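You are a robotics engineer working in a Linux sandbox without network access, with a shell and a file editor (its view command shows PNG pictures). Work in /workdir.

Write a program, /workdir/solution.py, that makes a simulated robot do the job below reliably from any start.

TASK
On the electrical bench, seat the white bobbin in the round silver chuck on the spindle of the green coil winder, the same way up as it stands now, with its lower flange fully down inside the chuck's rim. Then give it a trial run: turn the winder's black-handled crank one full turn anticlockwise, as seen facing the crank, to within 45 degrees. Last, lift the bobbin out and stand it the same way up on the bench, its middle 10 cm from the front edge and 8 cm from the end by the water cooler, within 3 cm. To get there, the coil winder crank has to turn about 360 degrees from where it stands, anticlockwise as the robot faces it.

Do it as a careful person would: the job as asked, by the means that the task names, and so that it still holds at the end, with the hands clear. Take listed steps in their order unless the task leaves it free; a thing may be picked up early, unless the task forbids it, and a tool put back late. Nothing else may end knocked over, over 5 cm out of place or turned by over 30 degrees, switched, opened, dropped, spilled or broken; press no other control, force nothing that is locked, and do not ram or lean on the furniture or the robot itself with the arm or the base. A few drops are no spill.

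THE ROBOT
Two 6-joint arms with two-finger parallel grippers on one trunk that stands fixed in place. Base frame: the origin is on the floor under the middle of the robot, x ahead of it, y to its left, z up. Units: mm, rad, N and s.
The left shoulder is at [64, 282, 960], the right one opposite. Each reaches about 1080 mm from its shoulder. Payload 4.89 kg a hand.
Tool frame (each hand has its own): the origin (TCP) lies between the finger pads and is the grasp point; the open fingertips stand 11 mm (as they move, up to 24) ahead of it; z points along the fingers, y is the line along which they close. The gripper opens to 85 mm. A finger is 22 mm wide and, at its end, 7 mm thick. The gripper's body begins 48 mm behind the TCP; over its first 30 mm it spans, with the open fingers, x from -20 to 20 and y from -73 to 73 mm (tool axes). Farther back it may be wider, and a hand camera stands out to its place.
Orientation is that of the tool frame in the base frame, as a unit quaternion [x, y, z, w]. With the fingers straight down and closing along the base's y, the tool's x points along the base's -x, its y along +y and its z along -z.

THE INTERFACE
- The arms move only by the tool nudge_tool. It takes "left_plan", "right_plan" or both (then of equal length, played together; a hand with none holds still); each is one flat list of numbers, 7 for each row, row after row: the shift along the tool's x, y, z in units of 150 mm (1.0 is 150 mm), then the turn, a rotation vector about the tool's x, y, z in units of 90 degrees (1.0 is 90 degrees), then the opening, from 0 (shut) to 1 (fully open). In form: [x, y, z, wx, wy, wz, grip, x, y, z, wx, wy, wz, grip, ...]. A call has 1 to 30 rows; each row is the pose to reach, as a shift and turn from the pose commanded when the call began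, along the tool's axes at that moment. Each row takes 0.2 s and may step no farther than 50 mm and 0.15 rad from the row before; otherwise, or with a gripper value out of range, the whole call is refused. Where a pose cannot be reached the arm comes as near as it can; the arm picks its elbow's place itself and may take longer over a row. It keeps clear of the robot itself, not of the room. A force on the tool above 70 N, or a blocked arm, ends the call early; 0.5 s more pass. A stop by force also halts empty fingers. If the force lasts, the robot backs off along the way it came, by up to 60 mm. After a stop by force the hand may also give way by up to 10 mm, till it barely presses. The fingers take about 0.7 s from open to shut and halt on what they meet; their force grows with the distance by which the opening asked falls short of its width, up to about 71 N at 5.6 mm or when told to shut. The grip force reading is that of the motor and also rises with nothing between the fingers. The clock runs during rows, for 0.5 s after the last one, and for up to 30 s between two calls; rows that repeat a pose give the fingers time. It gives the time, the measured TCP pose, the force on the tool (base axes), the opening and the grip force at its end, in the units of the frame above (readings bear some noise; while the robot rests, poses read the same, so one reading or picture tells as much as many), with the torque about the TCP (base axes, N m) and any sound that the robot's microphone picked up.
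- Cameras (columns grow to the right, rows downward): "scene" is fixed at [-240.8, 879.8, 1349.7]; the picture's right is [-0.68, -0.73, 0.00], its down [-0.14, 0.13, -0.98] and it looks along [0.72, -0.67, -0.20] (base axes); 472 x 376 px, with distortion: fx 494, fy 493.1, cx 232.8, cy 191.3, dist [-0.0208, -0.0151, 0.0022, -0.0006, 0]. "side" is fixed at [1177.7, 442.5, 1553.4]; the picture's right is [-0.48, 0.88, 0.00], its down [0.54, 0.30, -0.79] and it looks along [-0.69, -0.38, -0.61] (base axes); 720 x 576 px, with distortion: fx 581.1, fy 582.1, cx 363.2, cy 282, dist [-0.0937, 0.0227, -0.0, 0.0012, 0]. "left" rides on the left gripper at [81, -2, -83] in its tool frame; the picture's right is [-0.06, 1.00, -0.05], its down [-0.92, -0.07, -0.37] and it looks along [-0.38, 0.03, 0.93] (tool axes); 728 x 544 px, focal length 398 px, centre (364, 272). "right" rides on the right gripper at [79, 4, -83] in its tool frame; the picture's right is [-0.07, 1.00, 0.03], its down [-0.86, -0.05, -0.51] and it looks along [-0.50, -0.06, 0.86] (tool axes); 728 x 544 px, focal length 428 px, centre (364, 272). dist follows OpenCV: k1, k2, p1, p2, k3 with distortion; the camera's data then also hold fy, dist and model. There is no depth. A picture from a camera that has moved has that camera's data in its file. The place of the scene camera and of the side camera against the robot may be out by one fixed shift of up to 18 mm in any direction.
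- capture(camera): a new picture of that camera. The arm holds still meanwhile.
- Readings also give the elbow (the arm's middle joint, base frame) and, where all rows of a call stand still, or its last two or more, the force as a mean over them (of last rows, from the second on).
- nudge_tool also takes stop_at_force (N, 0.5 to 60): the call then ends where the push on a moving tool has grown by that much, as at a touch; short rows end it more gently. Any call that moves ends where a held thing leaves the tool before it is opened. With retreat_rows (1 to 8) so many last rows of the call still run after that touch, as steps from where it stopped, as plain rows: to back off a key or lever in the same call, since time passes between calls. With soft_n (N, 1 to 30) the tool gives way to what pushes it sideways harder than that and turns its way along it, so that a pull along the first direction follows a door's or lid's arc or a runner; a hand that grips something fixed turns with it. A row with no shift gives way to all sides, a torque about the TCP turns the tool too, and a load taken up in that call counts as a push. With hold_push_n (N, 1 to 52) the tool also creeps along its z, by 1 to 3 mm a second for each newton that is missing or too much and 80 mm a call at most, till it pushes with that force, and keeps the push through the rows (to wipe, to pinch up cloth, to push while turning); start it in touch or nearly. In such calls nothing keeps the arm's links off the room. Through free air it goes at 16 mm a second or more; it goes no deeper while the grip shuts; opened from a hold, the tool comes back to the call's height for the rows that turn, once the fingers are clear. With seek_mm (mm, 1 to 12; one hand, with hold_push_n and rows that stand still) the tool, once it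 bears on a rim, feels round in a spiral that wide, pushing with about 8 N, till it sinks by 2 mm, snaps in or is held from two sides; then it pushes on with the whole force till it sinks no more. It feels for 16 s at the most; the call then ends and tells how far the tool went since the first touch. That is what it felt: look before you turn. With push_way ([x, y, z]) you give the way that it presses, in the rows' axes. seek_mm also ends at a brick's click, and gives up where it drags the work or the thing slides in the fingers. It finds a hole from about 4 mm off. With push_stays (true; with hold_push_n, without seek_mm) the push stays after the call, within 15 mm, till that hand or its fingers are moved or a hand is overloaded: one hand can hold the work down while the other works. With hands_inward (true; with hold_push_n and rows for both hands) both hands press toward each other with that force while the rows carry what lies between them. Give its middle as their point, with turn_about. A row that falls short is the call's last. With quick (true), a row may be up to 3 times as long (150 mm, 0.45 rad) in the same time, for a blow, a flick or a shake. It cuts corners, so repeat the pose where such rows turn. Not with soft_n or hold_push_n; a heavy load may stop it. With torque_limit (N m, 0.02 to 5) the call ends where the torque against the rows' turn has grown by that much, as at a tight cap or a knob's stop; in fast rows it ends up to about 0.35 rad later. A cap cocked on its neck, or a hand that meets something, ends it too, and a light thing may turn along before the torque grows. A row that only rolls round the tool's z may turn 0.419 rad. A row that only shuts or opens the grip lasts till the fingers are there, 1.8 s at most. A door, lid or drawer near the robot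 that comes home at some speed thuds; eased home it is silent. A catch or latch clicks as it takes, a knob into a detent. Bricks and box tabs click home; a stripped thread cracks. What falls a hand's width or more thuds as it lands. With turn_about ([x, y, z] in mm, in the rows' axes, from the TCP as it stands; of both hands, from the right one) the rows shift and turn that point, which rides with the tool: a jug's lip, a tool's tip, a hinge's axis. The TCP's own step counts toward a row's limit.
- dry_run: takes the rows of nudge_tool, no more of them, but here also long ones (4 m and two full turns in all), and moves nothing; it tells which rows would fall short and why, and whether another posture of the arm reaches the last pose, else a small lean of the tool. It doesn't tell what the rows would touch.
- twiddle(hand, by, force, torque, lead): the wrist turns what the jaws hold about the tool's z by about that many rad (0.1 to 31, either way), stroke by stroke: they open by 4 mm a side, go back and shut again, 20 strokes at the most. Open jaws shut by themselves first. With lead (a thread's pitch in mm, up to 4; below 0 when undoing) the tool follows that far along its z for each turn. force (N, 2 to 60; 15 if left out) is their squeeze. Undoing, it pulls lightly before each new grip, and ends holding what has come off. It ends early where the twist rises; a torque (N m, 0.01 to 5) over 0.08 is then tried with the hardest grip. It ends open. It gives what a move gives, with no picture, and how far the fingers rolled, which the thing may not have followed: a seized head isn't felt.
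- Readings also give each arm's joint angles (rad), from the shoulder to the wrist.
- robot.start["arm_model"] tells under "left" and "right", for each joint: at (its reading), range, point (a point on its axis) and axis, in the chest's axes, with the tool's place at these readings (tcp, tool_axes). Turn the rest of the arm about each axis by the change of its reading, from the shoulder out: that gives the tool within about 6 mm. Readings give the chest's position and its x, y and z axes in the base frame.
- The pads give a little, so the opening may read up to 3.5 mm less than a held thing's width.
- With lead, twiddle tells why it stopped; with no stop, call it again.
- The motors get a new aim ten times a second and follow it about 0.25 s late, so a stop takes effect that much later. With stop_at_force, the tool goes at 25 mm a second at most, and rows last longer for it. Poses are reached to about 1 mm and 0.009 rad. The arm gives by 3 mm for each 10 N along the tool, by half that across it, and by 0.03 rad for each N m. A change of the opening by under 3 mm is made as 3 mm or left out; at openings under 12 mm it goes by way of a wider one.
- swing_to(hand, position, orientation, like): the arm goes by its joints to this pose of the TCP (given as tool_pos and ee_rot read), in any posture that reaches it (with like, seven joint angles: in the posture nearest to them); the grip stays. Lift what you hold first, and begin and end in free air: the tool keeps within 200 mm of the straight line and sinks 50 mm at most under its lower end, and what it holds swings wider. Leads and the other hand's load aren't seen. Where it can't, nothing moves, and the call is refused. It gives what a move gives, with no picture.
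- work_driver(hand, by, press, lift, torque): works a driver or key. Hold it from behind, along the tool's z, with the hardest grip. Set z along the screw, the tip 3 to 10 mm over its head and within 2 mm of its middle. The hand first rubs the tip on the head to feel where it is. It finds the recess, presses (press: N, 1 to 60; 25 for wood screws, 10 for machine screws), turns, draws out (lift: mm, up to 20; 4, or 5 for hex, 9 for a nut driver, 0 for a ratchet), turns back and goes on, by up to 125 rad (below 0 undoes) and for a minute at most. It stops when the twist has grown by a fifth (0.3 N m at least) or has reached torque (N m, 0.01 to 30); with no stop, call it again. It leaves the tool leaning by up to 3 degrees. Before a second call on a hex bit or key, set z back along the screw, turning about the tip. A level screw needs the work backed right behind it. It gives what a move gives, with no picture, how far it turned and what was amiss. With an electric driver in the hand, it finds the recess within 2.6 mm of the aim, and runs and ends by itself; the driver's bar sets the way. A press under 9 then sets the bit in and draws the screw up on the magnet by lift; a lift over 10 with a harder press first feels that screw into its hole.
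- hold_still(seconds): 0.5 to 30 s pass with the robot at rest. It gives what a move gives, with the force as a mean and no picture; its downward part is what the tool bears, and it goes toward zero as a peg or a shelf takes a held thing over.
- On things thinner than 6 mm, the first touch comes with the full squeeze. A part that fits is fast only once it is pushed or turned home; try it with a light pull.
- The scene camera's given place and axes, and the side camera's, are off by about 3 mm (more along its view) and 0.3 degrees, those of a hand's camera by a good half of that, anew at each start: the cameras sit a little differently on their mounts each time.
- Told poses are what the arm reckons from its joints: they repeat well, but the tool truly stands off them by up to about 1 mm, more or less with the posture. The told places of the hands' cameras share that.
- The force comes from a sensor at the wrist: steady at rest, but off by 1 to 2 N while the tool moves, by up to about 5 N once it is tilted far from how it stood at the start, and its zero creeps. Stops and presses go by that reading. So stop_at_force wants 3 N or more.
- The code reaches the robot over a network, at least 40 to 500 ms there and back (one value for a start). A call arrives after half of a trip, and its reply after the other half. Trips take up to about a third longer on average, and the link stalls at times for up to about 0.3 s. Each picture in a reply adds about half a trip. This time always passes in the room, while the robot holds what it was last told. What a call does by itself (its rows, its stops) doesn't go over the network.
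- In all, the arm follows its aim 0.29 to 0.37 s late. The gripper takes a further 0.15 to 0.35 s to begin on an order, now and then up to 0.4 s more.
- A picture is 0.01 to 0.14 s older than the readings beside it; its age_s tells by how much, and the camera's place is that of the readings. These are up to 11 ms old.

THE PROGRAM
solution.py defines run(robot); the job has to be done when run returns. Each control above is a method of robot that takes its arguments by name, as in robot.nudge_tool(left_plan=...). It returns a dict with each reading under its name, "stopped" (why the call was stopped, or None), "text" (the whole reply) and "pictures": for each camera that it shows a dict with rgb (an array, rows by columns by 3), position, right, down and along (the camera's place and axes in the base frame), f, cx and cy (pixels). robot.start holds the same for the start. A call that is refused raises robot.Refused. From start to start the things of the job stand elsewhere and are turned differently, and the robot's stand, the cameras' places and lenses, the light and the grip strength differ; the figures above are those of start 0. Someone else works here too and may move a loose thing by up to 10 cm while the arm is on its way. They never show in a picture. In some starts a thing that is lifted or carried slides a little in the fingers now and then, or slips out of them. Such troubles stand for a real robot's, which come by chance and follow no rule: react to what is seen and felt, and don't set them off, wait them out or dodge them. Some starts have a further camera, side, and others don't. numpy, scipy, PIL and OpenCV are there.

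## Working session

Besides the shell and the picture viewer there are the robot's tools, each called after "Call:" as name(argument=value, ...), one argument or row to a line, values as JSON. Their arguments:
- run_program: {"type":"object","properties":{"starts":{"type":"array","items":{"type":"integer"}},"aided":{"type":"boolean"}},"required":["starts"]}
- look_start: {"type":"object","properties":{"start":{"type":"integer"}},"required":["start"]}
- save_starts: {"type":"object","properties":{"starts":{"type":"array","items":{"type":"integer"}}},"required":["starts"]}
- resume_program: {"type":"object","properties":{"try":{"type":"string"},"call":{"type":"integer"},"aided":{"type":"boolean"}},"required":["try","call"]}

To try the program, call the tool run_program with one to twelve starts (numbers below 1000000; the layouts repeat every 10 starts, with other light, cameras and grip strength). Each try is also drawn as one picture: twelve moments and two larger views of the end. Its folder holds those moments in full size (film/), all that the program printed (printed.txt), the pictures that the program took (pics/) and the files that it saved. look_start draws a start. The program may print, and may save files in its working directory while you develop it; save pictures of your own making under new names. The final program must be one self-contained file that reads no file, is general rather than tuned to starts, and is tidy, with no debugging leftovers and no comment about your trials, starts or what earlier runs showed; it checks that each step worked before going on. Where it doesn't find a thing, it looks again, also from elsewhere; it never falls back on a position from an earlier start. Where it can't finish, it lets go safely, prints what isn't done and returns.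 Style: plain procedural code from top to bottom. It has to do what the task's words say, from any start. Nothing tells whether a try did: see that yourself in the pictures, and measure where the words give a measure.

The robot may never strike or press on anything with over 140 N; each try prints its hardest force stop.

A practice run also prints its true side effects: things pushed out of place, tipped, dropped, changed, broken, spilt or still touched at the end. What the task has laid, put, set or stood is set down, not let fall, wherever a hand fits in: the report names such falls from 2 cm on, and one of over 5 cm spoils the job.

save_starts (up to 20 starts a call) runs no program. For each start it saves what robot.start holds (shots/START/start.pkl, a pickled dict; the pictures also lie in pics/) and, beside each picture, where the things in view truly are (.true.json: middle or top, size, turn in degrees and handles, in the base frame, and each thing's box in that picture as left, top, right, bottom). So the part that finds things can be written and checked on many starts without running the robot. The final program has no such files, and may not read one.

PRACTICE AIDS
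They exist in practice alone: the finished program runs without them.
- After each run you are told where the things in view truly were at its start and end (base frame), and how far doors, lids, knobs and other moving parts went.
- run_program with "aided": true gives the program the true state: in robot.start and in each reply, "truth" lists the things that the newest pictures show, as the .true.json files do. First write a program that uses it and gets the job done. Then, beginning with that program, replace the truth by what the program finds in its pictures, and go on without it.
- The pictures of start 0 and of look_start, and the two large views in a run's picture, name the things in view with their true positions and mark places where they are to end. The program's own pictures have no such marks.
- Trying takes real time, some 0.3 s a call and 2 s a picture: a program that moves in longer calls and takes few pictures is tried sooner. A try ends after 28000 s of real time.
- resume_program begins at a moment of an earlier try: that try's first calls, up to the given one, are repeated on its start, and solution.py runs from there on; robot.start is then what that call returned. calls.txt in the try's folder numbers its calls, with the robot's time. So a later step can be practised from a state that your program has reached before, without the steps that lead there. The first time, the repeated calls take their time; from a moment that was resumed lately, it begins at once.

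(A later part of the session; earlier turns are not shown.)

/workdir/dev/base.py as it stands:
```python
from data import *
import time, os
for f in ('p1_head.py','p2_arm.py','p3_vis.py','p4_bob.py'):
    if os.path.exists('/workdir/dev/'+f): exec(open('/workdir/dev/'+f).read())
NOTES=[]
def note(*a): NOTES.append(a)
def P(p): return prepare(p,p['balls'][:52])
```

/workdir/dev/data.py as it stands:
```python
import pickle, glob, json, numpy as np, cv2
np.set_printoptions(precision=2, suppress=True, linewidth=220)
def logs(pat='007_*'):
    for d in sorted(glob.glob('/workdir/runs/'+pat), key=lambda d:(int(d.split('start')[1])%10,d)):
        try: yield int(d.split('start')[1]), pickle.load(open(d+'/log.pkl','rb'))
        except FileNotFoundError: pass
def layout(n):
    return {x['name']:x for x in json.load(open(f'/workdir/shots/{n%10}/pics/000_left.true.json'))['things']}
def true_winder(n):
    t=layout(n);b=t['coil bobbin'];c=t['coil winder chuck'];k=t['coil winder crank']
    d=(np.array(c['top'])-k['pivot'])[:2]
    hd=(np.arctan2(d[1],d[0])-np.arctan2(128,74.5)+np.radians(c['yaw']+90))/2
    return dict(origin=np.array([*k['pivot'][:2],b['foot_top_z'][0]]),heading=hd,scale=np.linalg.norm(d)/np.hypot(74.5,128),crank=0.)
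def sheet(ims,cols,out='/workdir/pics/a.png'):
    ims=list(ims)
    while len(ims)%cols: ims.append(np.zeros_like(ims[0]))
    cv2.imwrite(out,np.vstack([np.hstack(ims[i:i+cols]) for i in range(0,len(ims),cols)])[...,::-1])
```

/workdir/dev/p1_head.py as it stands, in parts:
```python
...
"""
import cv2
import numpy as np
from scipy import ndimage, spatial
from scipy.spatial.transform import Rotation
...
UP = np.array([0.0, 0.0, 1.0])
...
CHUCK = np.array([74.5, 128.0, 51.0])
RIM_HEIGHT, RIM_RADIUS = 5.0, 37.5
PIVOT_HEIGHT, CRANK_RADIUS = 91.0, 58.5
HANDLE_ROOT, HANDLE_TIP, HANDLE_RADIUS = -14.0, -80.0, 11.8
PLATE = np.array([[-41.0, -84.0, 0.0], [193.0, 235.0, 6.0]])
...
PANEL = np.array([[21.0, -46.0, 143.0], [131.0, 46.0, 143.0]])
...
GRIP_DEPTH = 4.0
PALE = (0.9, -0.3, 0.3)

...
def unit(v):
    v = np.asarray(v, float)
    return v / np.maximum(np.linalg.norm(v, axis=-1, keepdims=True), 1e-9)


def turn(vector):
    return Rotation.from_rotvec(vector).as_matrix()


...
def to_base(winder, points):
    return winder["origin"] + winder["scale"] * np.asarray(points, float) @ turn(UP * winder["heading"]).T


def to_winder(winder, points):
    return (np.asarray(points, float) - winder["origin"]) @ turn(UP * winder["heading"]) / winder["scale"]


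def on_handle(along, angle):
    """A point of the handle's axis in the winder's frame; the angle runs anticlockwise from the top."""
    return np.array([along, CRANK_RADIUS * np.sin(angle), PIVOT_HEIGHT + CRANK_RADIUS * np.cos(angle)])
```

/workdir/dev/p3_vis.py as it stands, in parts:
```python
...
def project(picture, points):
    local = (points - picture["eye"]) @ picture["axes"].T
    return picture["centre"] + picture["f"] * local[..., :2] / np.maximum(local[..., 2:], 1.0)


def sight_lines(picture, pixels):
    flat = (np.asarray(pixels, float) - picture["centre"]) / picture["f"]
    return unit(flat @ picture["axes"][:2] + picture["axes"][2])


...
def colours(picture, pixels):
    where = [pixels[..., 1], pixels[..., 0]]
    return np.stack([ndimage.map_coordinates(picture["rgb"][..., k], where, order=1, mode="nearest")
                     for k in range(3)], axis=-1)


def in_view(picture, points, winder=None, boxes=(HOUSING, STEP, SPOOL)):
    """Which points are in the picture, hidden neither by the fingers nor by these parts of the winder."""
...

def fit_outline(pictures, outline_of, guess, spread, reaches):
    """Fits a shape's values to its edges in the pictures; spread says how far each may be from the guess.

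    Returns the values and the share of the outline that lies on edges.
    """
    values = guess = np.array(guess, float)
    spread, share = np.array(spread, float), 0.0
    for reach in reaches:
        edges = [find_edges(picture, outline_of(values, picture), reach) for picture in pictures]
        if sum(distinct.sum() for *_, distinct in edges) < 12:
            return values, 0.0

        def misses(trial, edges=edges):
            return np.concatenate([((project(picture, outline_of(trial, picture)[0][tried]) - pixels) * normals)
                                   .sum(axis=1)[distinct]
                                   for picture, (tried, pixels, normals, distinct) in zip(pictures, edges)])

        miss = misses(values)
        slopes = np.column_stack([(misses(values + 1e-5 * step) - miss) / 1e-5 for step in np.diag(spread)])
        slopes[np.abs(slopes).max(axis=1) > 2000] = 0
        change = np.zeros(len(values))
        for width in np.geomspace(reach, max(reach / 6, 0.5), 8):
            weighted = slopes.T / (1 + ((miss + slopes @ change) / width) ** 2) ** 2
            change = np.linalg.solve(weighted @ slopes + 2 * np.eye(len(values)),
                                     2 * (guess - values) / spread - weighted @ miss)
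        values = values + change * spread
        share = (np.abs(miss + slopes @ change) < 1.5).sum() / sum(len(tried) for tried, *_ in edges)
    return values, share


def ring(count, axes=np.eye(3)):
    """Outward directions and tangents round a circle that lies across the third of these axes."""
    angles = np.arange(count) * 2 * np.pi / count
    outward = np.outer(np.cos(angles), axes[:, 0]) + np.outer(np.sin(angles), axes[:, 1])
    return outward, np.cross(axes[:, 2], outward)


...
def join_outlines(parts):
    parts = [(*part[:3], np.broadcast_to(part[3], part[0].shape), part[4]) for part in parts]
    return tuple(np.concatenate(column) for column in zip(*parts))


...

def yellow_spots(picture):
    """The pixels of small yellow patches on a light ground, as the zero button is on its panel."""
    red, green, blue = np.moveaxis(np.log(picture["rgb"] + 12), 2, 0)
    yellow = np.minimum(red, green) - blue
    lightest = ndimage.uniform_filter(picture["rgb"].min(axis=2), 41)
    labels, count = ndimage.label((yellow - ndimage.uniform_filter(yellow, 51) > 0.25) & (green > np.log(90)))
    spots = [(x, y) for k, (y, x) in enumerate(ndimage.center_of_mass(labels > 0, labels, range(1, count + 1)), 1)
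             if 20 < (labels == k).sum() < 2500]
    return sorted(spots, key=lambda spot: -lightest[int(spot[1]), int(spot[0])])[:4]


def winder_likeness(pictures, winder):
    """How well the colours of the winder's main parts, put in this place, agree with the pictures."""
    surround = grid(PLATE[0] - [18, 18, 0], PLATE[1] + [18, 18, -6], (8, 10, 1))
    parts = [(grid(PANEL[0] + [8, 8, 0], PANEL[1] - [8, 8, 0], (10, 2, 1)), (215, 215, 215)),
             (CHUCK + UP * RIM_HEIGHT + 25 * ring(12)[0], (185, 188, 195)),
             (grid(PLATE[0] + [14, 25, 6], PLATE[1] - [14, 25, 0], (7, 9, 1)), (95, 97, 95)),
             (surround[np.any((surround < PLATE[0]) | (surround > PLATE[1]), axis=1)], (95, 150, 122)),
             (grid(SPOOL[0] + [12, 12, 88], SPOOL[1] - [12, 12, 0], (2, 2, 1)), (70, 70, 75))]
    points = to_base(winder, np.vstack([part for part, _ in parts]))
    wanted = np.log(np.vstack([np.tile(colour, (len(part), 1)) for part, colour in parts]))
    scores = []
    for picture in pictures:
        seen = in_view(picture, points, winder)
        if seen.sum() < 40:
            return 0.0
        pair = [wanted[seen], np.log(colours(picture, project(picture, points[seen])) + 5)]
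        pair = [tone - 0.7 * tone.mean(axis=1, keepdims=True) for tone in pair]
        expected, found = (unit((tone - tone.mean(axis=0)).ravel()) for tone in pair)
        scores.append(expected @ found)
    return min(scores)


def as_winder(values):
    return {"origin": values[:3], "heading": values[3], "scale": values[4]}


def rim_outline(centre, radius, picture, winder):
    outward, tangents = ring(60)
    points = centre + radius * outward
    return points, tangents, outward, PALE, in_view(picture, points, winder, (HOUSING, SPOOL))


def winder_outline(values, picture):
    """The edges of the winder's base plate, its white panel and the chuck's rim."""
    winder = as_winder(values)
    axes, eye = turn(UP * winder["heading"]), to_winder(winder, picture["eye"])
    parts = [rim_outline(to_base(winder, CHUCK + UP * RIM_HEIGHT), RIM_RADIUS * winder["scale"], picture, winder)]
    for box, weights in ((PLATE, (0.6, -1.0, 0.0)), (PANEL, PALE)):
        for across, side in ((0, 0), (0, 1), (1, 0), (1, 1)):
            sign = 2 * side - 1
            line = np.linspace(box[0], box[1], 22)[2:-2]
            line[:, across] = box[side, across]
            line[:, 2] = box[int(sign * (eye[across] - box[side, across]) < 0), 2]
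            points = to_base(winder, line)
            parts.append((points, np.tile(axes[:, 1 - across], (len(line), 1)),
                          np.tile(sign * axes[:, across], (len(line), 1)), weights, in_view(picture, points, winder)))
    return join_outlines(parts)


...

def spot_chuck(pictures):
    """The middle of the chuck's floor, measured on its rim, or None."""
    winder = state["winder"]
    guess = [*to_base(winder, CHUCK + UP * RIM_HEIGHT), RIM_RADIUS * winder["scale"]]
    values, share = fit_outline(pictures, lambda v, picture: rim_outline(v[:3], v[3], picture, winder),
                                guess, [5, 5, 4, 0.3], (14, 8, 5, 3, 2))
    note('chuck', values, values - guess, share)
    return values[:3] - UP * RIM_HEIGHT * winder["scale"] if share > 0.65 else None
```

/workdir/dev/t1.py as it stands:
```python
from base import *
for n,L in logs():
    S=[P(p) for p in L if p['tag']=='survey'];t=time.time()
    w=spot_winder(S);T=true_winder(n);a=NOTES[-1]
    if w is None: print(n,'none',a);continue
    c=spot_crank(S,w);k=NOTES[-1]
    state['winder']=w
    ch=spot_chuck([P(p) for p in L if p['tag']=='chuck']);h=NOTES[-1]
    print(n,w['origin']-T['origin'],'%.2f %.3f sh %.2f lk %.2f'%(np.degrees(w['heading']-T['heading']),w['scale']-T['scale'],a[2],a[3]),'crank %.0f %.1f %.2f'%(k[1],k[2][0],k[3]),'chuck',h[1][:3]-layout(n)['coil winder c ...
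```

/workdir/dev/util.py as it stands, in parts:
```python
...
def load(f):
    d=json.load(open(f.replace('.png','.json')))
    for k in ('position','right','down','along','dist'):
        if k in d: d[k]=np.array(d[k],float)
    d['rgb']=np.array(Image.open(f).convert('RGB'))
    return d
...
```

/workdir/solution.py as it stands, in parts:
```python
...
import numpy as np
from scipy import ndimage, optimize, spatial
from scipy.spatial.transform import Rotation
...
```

View /workdir/pics/a.png

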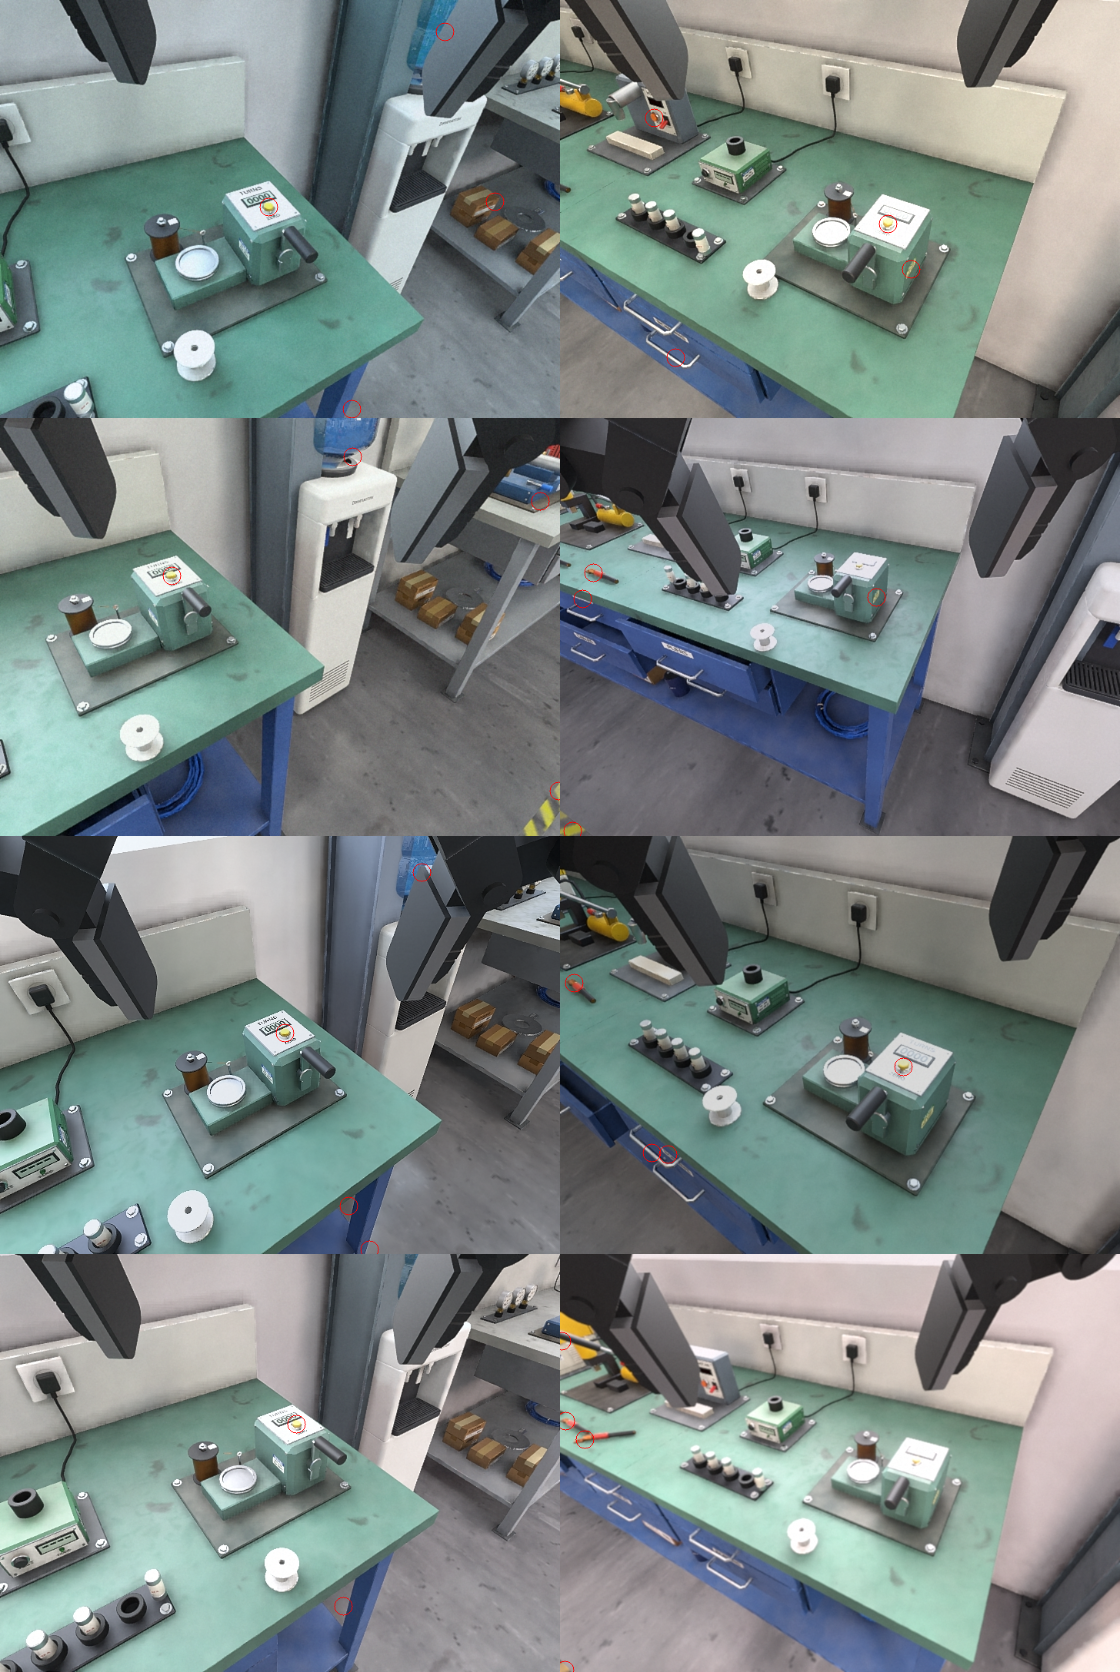

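```bash
cd /workdir/dev && cat > v2.py <<'E'
from base import *
ims=[]
for n,L in logs():
    if n not in (21,23,25,28): continue
    print(n,[p['tag'][:2] for p in L], L[5]['truth']['coil bobbin'] if n==25 else '')
    for i in (5,7,11,13):
        p=L[i];q=P(p);b=p['truth']['coil bobbin']
        c=project(q,np.array(b['centre']));d=np.linalg.norm(b['centre']-q['eye']);h=int(60*q['f']/d)
        im=cv2.getRectSubPix(np.ascontiguousarray(p['rgb']),(2*h,2*h),tuple(map(float,c)))
        ims.append(cv2.resize(im[::-1,::-1],(340,340),interpolation=cv2.INTER_CUBIC))
sheet(ims,4)
E
python v2.py
```

```text
21 ['su', 'su', 'ch', 'ch', 'ch', 'bo', 'bo', 'bo', 'op', 'he', 'he', 'he', 'he', 'se', 'cr', 'cr', 'se', 'se', 'se', 'op', 'he', 'he', 'he', 'he', 'st'] 
23 ['su', 'su', 'ch', 'ch', 'ch', 'bo', 'bo', 'bo', 'op', 'he', 'he', 'he', 'he', 'se', 'cr', 'cr', 'se', 'se', 'se', 'op', 'he', 'he', 'he', 'he', 'st'] 
25 ['su', 'su', 'ch', 'ch', 'ch', 'bo', 'bo', 'bo', 'op', 'he', 'he', 'he', 'he', 'se', 'cr', 'cr', 'se', 'se', 'se', 'op', 'he', 'he', 'he', 'he', 'st'] {'name': 'coil bobbin', 'centre': [663.0, 110.0, 914.0], 'size': [58.0, 58.0, 44.0], 'yaw': 94.0, 'tilt': 0, 'foot_top_z': [892.0, 936.0]}
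28 ['su', 'su', 'ch', 'ch', 'ch', 'bo', 'bo', 'bo', 'op', 'he', 'he', 'he', 'he', 'se', 'cr', 'cr', 'se', 'se', 'se', 'op', 'he', 'he', 'he', 'he', 'st'] 
```

View /workdir/pics/a.png

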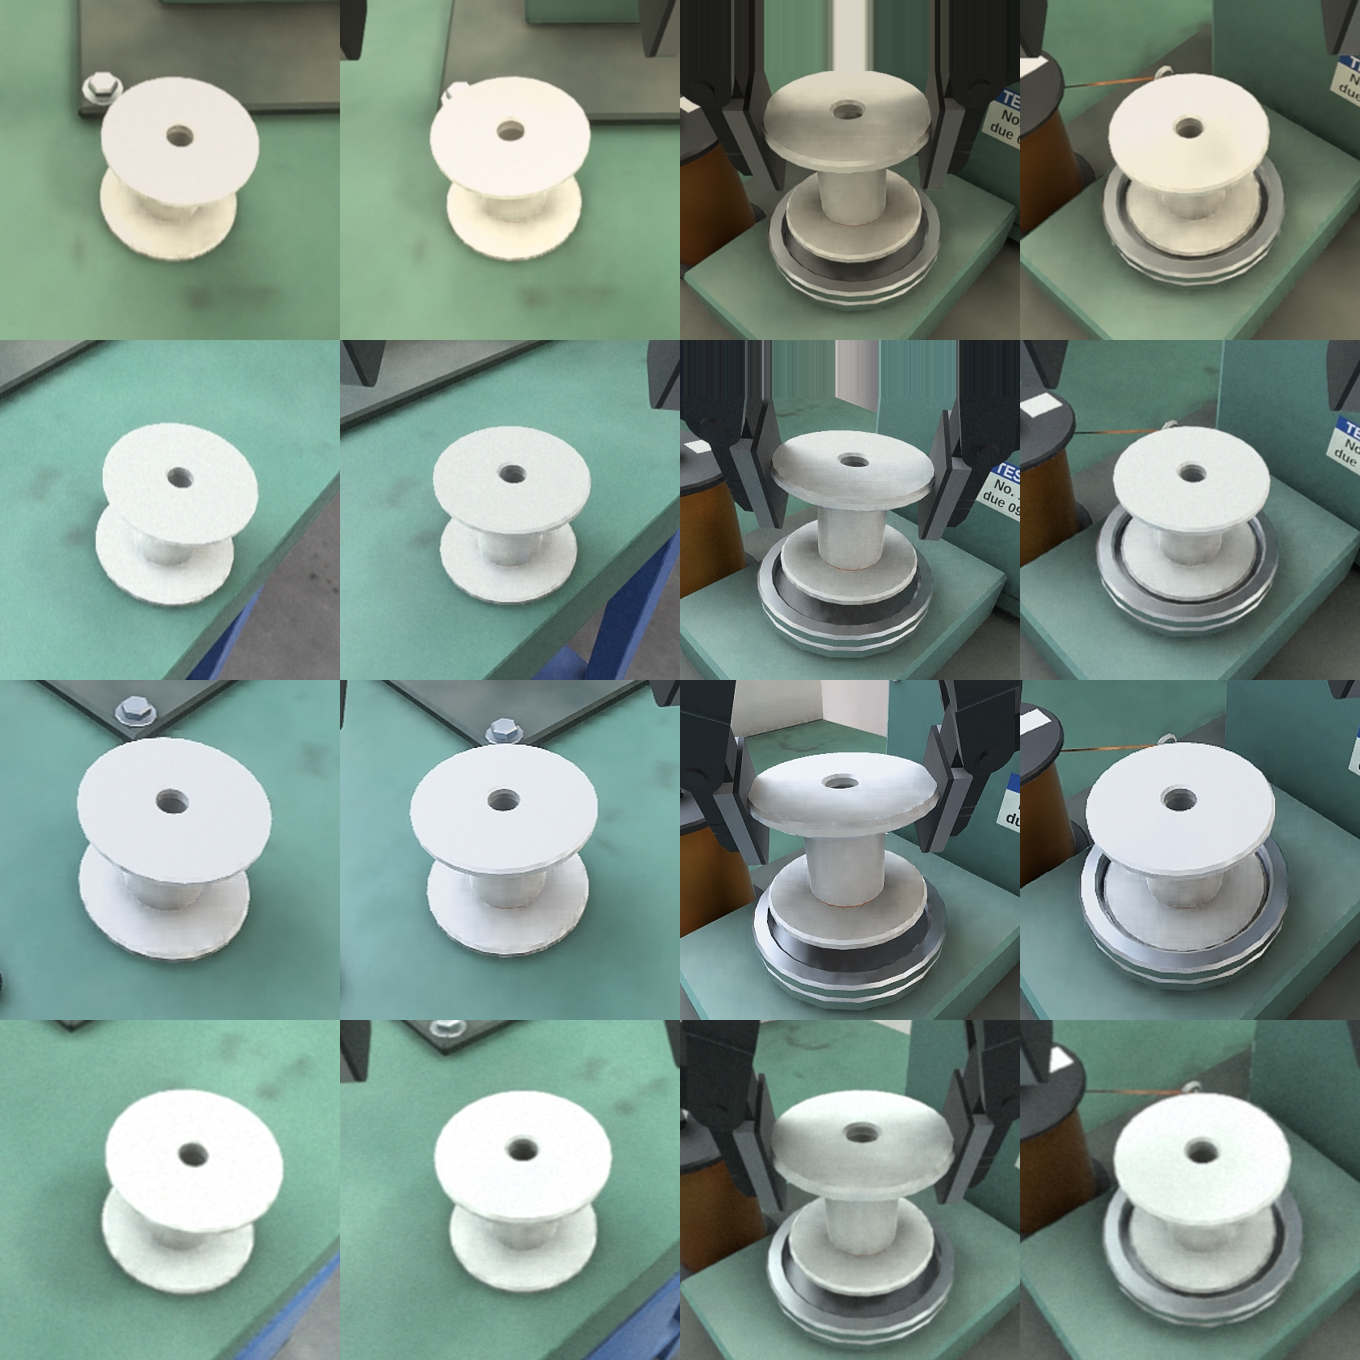

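```bash
cd /workdir/dev && python - <<'E'
s=open('p3_vis.py').read()
a=s.index('def yellow_spots');b=s.index('def winder_likeness')
s=s[:a]+'''def pale_spots(picture, count=12):
    """The pixels of pale patches on a green ground, as the winder's panel, its chuck and the bobbin are."""
    red, green, blue = np.moveaxis(np.log(picture["rgb"][::2, ::2] + 40), 2, 0)
    ground = cv2.GaussianBlur(np.clip((green - 0.65 * red - 0.35 * blue - 0.03) / 0.1, 0, 1), (0, 0), 22)
    strength = np.zeros_like(red)
    for size in (5, 7, 10, 14, 20, 28):
        smooth = cv2.GaussianBlur(red, (0, 0), size / 2)
        around = [ndimage.shift(smooth, 2 * size * way[:2], order=0, mode="nearest") for way in ring(10)[0]]
        strength = np.maximum(strength, (smooth - np.sort(around, axis=0)[-5:].mean(axis=0)) * ground)
    peaks = np.argwhere((strength == ndimage.maximum_filter(strength, 13)) & (strength > 0.02))
    return 2.0 * peaks[np.argsort(-strength[tuple(peaks.T)])[:count], ::-1]


'''+s[b:]
open('p3_vis.py','w').write(s)
E
cat > t2.py <<'E'
from base import *
for n,L in logs():
    T=true_winder(n);out=[]
    for p in L:
        if p['tag']!='survey': continue
        q=P(p);t=time.time();S=pale_spots(q);t=time.time()-t
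        for X in (to_base(T,PANEL.mean(0)),to_base(T,CHUCK+UP*5),np.array(layout(n)['coil bobbin']['centre'])):
            d=np.linalg.norm(S-project(q,X),axis=1)*np.linalg.norm(X-q['eye'])/q['f']
            out.append('#%d %4.1f'%(d.argmin(),d.min()))
        out.append('(%d)'%len(S))
    print(n,*out,round(t,2))
E
python t2.py
```

```text
20 #4 12.5 #6  3.3 #1 12.7 (12) #0  3.1 #8 11.1 #3  9.4 (12) 0.09
21 #0 10.7 #2  4.2 #1  3.3 (12) #4 13.2 #4 54.3 #3  5.6 (12) 0.09
22 #3 16.7 #1  3.4 #0  5.5 (12) #1  6.5 #4 12.4 #0 10.7 (12) 0.08
23 #1 19.8 #0  7.5 #2  5.1 (12) #0  7.9 #2  4.6 #3 46.1 (12) 0.09
24 #4 12.2 #3  4.2 #0  2.5 (12) #0  9.8 #3  6.6 #1 10.5 (12) 0.08
25 #2 16.1 #0  3.3 #1 11.0 (12) #2 10.8 #5 10.8 #0  4.7 (12) 0.09
36 #2 14.9 #1  4.5 #0  5.1 (12) #0  9.3 #7  6.1 #3  4.2 (12) 0.08
27 #4 18.1 #3  8.1 #0  7.0 (12) #1  9.3 #2  8.2 #0  6.1 (12) 0.09
28 #5 17.4 #0  9.2 #1  7.1 (12) #1 12.3 #2  9.1 #0  8.1 (12) 0.08
29 #3 19.9 #1  3.9 #0 10.1 (12) #1 12.6 #2  7.2 #0 11.9 (12) 0.09
```

```bash
cd /workdir/dev && python - <<'E'
s=open('p3_vis.py').read()
a=s.index('def winder_outline');b=s.index('def spot_chuck')
s=s[:a]+'''def box_side(picture, winder, box, across, side, weights):
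    """The outline of one side of a flat box, which is given in the winder's frame."""
    axes, sign = turn(UP * winder["heading"]), 2 * side - 1
    line = np.linspace(box[0], box[1], 22)[2:-2]
    line[:, across] = box[side, across]
    line[:, 2] = box[int(sign * (to_winder(winder, picture["eye"])[across] - box[side, across]) < 0), 2]
    points = to_base(winder, line)
    return points, axes[:, 1 - across], sign * axes[:, across], weights, in_view(picture, points, winder)


def winder_outline(values, picture):
    """The edges of the winder's base plate, its white panel and the chuck's rim."""
    winder = as_winder(values)
    rim = rim_outline(to_base(winder, CHUCK + UP * RIM_HEIGHT), RIM_RADIUS * winder["scale"], picture, winder)
    return join_outlines([rim] + [box_side(picture, winder, box, across, side, weights)
                                  for box, weights in ((PLATE, DARK), (PANEL, PALE))
                                  for across in (0, 1) for side in (0, 1)])


def spot_winder(pictures):
    """The winder's place, heading and scale from two pictures taken well apart, or None."""
    def unlikeness(values):
        return -winder_likeness(pictures, as_winder(values)) + abs(values[4] - np.clip(values[4], 0.8, 1.1))

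    eyes = np.array([picture["eye"] for picture in pictures])
    guesses = []
    for lines in itertools.product(*(sight_lines(picture, pale_spots(picture)) for picture in pictures)):
        depths = np.linalg.lstsq(np.transpose(lines) * [1, -1], eyes[1] - eyes[0], rcond=None)[0]
        ends = eyes + np.array(lines) * depths[:, None]
        if 100 < depths.min() and depths.max() < 1300 and np.linalg.norm(ends[0] - ends[1]) < 35:
            guesses += [np.array([*(ends.mean(axis=0) - 0.95 * turn(UP * heading) @ PANEL.mean(axis=0)), heading, 0.95])
                        for heading in np.radians(np.arange(-100, 101, 10))]
    spread = np.array([15, 15, 15, 0.1, 0.05])
    guesses = [optimize.minimize(unlikeness, guess, method="Nelder-Mead", options={
        "initial_simplex": np.vstack([guess, guess + np.diag(spread)]), "maxfev": 150}).x
        for guess in sorted(guesses, key=unlikeness)[:3]]
    for guess in sorted(guesses, key=unlikeness):
        values, share = fit_outline(pictures, winder_outline, guess, spread, (10, 7, 5, 3, 3))
        note('winder', values, share, -unlikeness(values))
        if share > 0.5 and unlikeness(values) < -0.6:
            return as_winder(values)
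    return None


def handle_outline(winder, angle, picture):
    """The two long sides of the crank's black handle."""
    axis = turn(UP * winder["heading"])[:, 0]
    line = to_base(winder, [on_handle(along, angle) for along in np.linspace(HANDLE_TIP + 9, HANDLE_ROOT - 9, 20)])
    side = HANDLE_RADIUS * winder["scale"] * unit(np.cross(axis, line[0] - picture["eye"]))
    return join_outlines([(line + outward, axis, unit(outward), DARK, in_view(picture, line + outward, winder))
                          for outward in (side, -side)])


def spot_crank(pictures, winder):
    """The crank's angle from the top, anticlockwise, or None."""
    def outline(values, picture):
        return handle_outline(winder, values[0], picture)

    guess = max(np.radians(np.arange(-180, 180, 3))[:, None], key=lambda values: contrast(pictures, outline, values, 5))
    values, share = fit_outline(pictures, outline, guess, [0.1], (6, 4), tolerance=3)
    note('crank', np.degrees(guess[0]), np.degrees(values), share)
    return values[0] if share > 0.5 else None


'''+s[b:]
s=s.replace('''def fit_outline(pictures, outline_of, guess, spread, reaches):''','''def contrast(pictures, outline_of, values, step):
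    """How evenly the colour falls across a shape's outline, from a step inside it to a step outside."""
    falls = [np.zeros(5)]
    for picture in pictures:
        points, _, outward, weights, usable = outline_of(values, picture)
        inside, outside = (colours(picture, project(picture, points + way * step * outward)) for way in (-1, 1))
        falls.append(np.tanh(((inside - outside) * weights).sum(axis=1) / 20)[usable])
    return np.concatenate(falls).mean()


def fit_outline(pictures, outline_of, guess, spread, reaches, tolerance=1.5):''').replace("(np.abs(miss + slopes @ change) < 1.5)","(np.abs(miss + slopes @ change) < tolerance)")
s=s.replace('''    parts = [(*part[:3], np.broadcast_to(part[3], part[0].shape), part[4]) for part in parts]
''','''    parts = [(*np.broadcast_arrays(*part[:4]), part[4]) for part in parts]
''')
open('p3_vis.py','w').write(s)
s=open('p1_head.py').read()
s=s.replace("import cv2\n","import itertools\n\nimport cv2\n").replace("ndimage, spatial","ndimage, optimize, spatial").replace("PALE = (0.9, -0.3, 0.3)","\n# Weights of red, green and blue that tell a thing from its ground.\nPALE, DARK, GREEN = (0.9, -0.3, 0.3), (0.5, -1.0, 0.0), (-0.8, 1.5, -0.7)").replace("RIM_HEIGHT, RIM_RADIUS = 5.0, 37.5","RIM_HEIGHT, RIM_RADIUS = 6.5, 37.7")
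open('p1_head.py','w').write(s)
E
python t1.py
```

```text
20 [-2.28 -1.58  2.7 ] -0.37 -0.002 sh 0.82 lk 0.82 crank 3 -0.3 0.97 chuck [-1.05 -2.36  8.6 ] 37.82 0.93 t 1.4
21 [-0.85 -0.18  0.04] -0.40 -0.002 sh 0.90 lk 0.88 crank 0 -0.6 1.00 chuck [-0.9   0.73  5.94] 37.88 0.92 t 1.0
22 [ 1.97 -1.38 -0.72] 0.13 0.000 sh 0.73 lk 0.80 crank 3 0.5 0.97 chuck [ 1.12 -0.66  6.93] 37.93 0.95 t 1.4
23 none ('winder', array([957.29,  79.87, 762.99,  -1.47,   1.01]), np.float64(0.592274678111588), np.float64(0.4015225698257429))
24 [-0.33 -0.47 -0.1 ] -0.88 -0.006 sh 0.94 lk 0.88 crank -3 -1.0 1.00 chuck [ 0.87 -0.77  5.13] 37.55 0.98 t 1.4
25 [ 1.19 -1.17 -6.29] 0.29 0.016 sh 0.71 lk 0.85 crank 0 1.0 0.80 chuck [0.58 1.81 7.07] 38.42 0.90 t 1.3
36 [ 1.55 -1.41 -4.81] -0.57 0.008 sh 0.97 lk 0.80 crank 3 0.5 1.00 chuck [0.68 0.32 4.87] 38.07 0.98 t 1.2
27 [-3.65 -0.31 -1.24] -0.40 -0.003 sh 0.92 lk 0.89 crank 0 -0.4 1.00 chuck [-2.74  0.79  6.19] 37.73 0.97 t 1.4
28 [-8.64 -1.19  2.22] -0.62 -0.009 sh 0.96 lk 0.90 crank -3 -0.7 1.00 chuck [-5.61 -1.5   7.67] 37.60 0.87 t 1.2
29 [ 3.6  -1.58 -4.73] -0.02 0.000 sh 0.91 lk 0.88 crank 0 -0.4 0.96 chuck [ 0.2  -0.11  4.31] 37.99 0.94 t 1.3
```

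```bash
cd /workdir/dev && cat > v2.py <<'E'
from base import *
ims=[]
for n,L in logs():
    if n not in (23,25,22): continue
    S=[P(p) for p in L if p['tag']=='survey'];T=true_winder(n)
    NOTES.clear();w=spot_winder(S)
    print(n,T['origin'],[ (a[1],round(a[2],2),round(a[3],2)) for a in NOTES],[winder_likeness([s],T) for s in S])
    v=np.array([*T['origin'],T['heading'],T['scale']])
    for q in S:
        c=project(q,to_base(T,[60,70,50]));k=2.5
        M=np.array([[-k,0,350+k*c[0]],[0,-k,260+k*c[1]]])
        im=cv2.warpAffine(q['rgb'].astype(np.uint8),M,(700,520),flags=cv2.INTER_CUBIC)
        o=winder_outline(v,q)
        for x in project(q,o[0][o[4]]): cv2.circle(im,tuple(np.round(M@[*x,1]).astype(int)),1,(255,0,0),-1)
        ims.append(im)
sheet(ims,2)
E
python v2.py
```

```text
22 [767. -44. 896.] [(array([768.97, -45.38, 895.28,   0.02,   0.98]), np.float64(0.73), np.float64(0.8))] [np.float64(0.8482537472599553), np.float64(0.822109286340936)]
23 [896. -16. 787.] [(array([987.47,  62.9 , 767.3 ,  -1.77,   0.93]), np.float64(0.26), np.float64(0.54)), (array([973.01,  79.06, 748.8 ,  -1.47,   1.04]), np.float64(0.57), np.float64(0.4)), (array([957.29,  79.87, 762.99,  -1.47,   1.01]), np.float64(0.59), np.float64(0.4))] [np.float64(0.8043597017702436), np.float64(0.7278147810151877)]
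25 [ 734. -170.  892.] [(array([ 735.19, -171.17,  885.71,   -0.08,    1.  ]), np.float64(0.71), np.float64(0.85))] [np.float64(0.8861282007434435), np.float64(0.8246162399923206)]
```

View /workdir/pics/a.png

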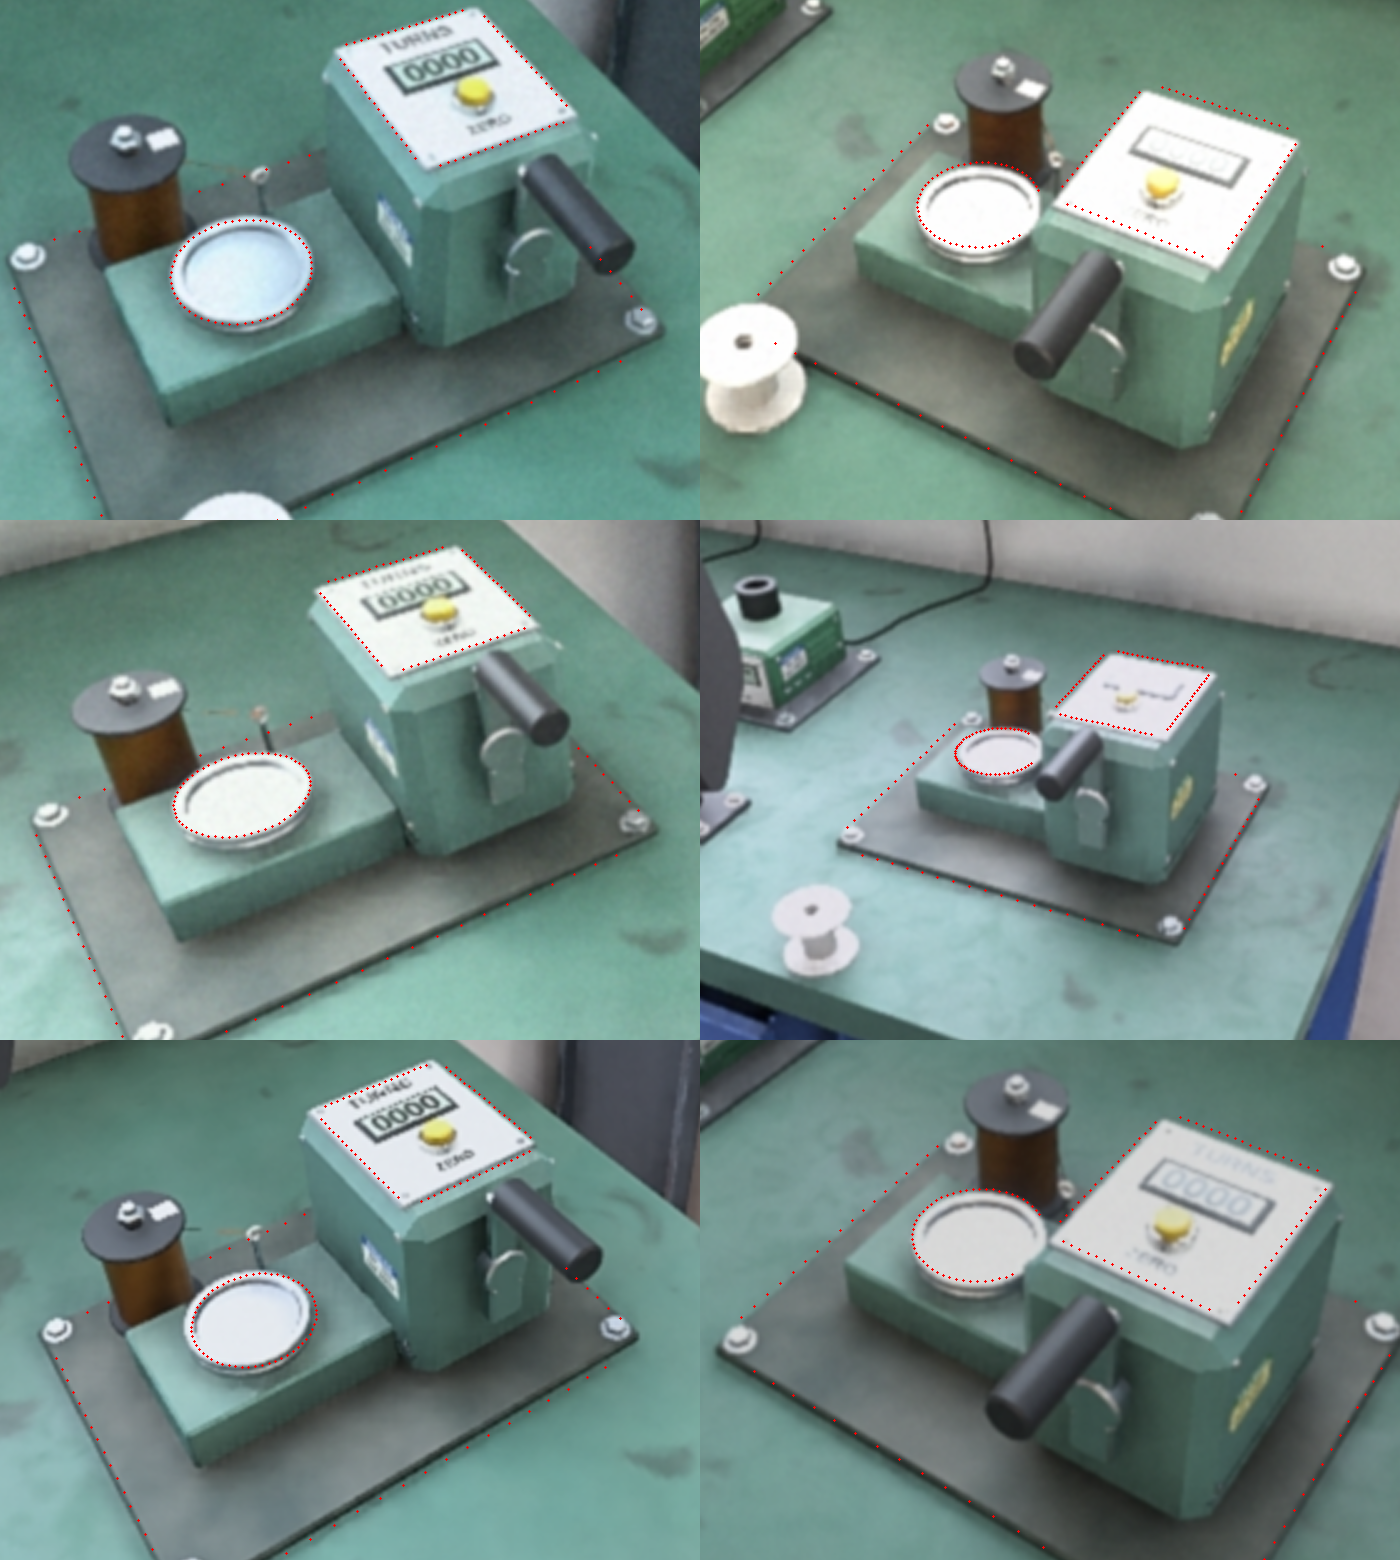

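```bash
cd /workdir/dev && python - <<'E'
s=open('p3_vis.py').read()
s=s.replace('''    strength = np.zeros_like(red)
''','''    strength, red = np.zeros_like(red), ndimage.grey_closing(red, 5)
''')
s=s.replace('''            guesses += [np.array([*(ends.mean(axis=0) - 0.95 * turn(UP * heading) @ PANEL.mean(axis=0)), heading, 0.95])
                        for heading in np.radians(np.arange(-100, 101, 10))]''','''            guesses += [np.array([*(ends.mean(axis=0) - 0.95 * turn(UP * heading) @ part), heading, 0.95])
                        for heading in np.radians(np.arange(-100, 101, 10))
                        for part in (PANEL.mean(axis=0), CHUCK + UP * RIM_HEIGHT)]''').replace("key=unlikeness)[:3]]","key=unlikeness)[:6]]")
open('p3_vis.py','w').write(s)
E
python t2.py; python t1.py
```

```text
20 #3 12.5 #7  1.7 #1 12.7 (12) #0  4.5 #11 13.4 #2  6.7 (12) 0.09
21 #0  6.8 #2  1.8 #1  3.3 (12) #4  8.2 #4 53.5 #2  5.6 (12) 0.09
22 #2 11.5 #1  3.4 #0  5.5 (12) #1  8.4 #5 12.4 #0  6.6 (12) 0.08
23 #1 10.1 #0  4.8 #2 10.2 (12) #0  7.9 #3  7.8 #2 48.3 (12) 0.09
24 #2 12.2 #4  5.5 #0  4.0 (12) #0  8.2 #3  5.7 #1 10.5 (12) 0.08
25 #2 13.7 #0  6.0 #1 13.0 (12) #1  6.7 #5 10.7 #0  4.7 (12) 0.09
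36 #2 13.5 #1  6.9 #0  5.1 (12) #0  9.3 #6  7.3 #1  4.2 (12) 0.08
27 #4 15.1 #3  8.1 #0  4.5 (12) #0 10.7 #3  8.2 #1  6.1 (12) 0.09
28 #3 16.3 #1  9.2 #0  7.1 (12) #0  9.7 #2  9.2 #1  8.1 (12) 0.08
29 #2 13.8 #1  3.9 #0 10.1 (12) #1 12.6 #2 10.8 #0  9.0 (12) 0.09
20 [-2.28 -1.57  2.7 ] -0.38 -0.002 sh 0.82 lk 0.82 crank 3 -0.3 0.97 chuck [-1.05 -2.36  8.6 ] 37.82 0.93 t 2.3
21 [-0.82 -0.26 -0.01] -0.37 -0.002 sh 0.89 lk 0.87 crank 0 -0.5 1.00 chuck [-0.91  0.72  5.93] 37.88 0.92 t 1.7
22 [ 1.98 -1.38 -0.74] 0.13 0.000 sh 0.73 lk 0.80 crank 3 0.5 0.97 chuck [ 1.12 -0.66  6.92] 37.94 0.95 t 2.4
23 [ 3.4  -0.53 -4.8 ] -0.38 0.007 sh 0.97 lk 0.75 crank -3 -1.9 0.78 chuck [-1.28  0.49  3.59] 38.25 0.96 t 2.0
24 [-0.33 -0.47 -0.11] -0.88 -0.006 sh 0.94 lk 0.88 crank -3 -1.0 1.00 chuck [ 0.87 -0.77  5.12] 37.56 0.98 t 2.6
25 [ 1.18 -1.18 -6.28] 0.30 0.016 sh 0.71 lk 0.85 crank 0 1.0 0.80 chuck [0.58 1.82 7.08] 38.42 0.90 t 2.1
36 [ 1.54 -1.41 -4.8 ] -0.57 0.008 sh 0.97 lk 0.80 crank 3 0.5 1.00 chuck [0.68 0.32 4.87] 38.07 0.98 t 2.0
27 [-3.61 -0.32 -1.25] -0.39 -0.003 sh 0.92 lk 0.89 crank 0 -0.4 1.00 chuck [-2.74  0.79  6.18] 37.73 0.97 t 2.5
28 [-8.63 -1.18  2.21] -0.62 -0.009 sh 0.96 lk 0.90 crank -3 -0.7 1.00 chuck [-5.61 -1.5   7.67] 37.60 0.87 t 2.1
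29 [ 3.61 -1.58 -4.74] -0.03 0.000 sh 0.91 lk 0.88 crank 0 -0.4 0.96 chuck [ 0.2  -0.11  4.31] 37.99 0.94 t 2.1
```

```bash
cd /workdir/dev && python - <<'E'
from data import *
import json
for n in (0,1,9):
    d=json.load(open(f'/workdir/shots/{n}/pics/000_scene.true.json'))
    print(n,d.keys(),[x['name'] for x in d['things']])
    for x in d['things']:
        if 'bench' in x['name'] and n==0: print(x)
print(layout(0).keys())
E
```

```text
0 dict_keys(['time_s', 'things']) ['coil bobbin', 'coil winder chuck', 'coil winder crank', 'cartridge fuse', 'cartridge fuse', 'coil winder zero button', 'cartridge fuse']
1 dict_keys(['time_s', 'things']) ['coil bobbin', 'coil winder chuck', 'coil winder crank', 'coil winder zero button', 'cartridge fuse', 'coil winder spindle', 'cartridge fuse', 'coil winder supply spool', 'cartridge fuse']
9 dict_keys(['time_s', 'things']) ['coil bobbin', 'coil winder chuck', 'coil winder crank', 'cartridge fuse', 'coil winder zero button', 'cartridge fuse', 'cartridge fuse']
dict_keys(['coil bobbin', 'coil winder chuck', 'coil winder crank', 'cartridge fuse', 'coil winder zero button'])
```

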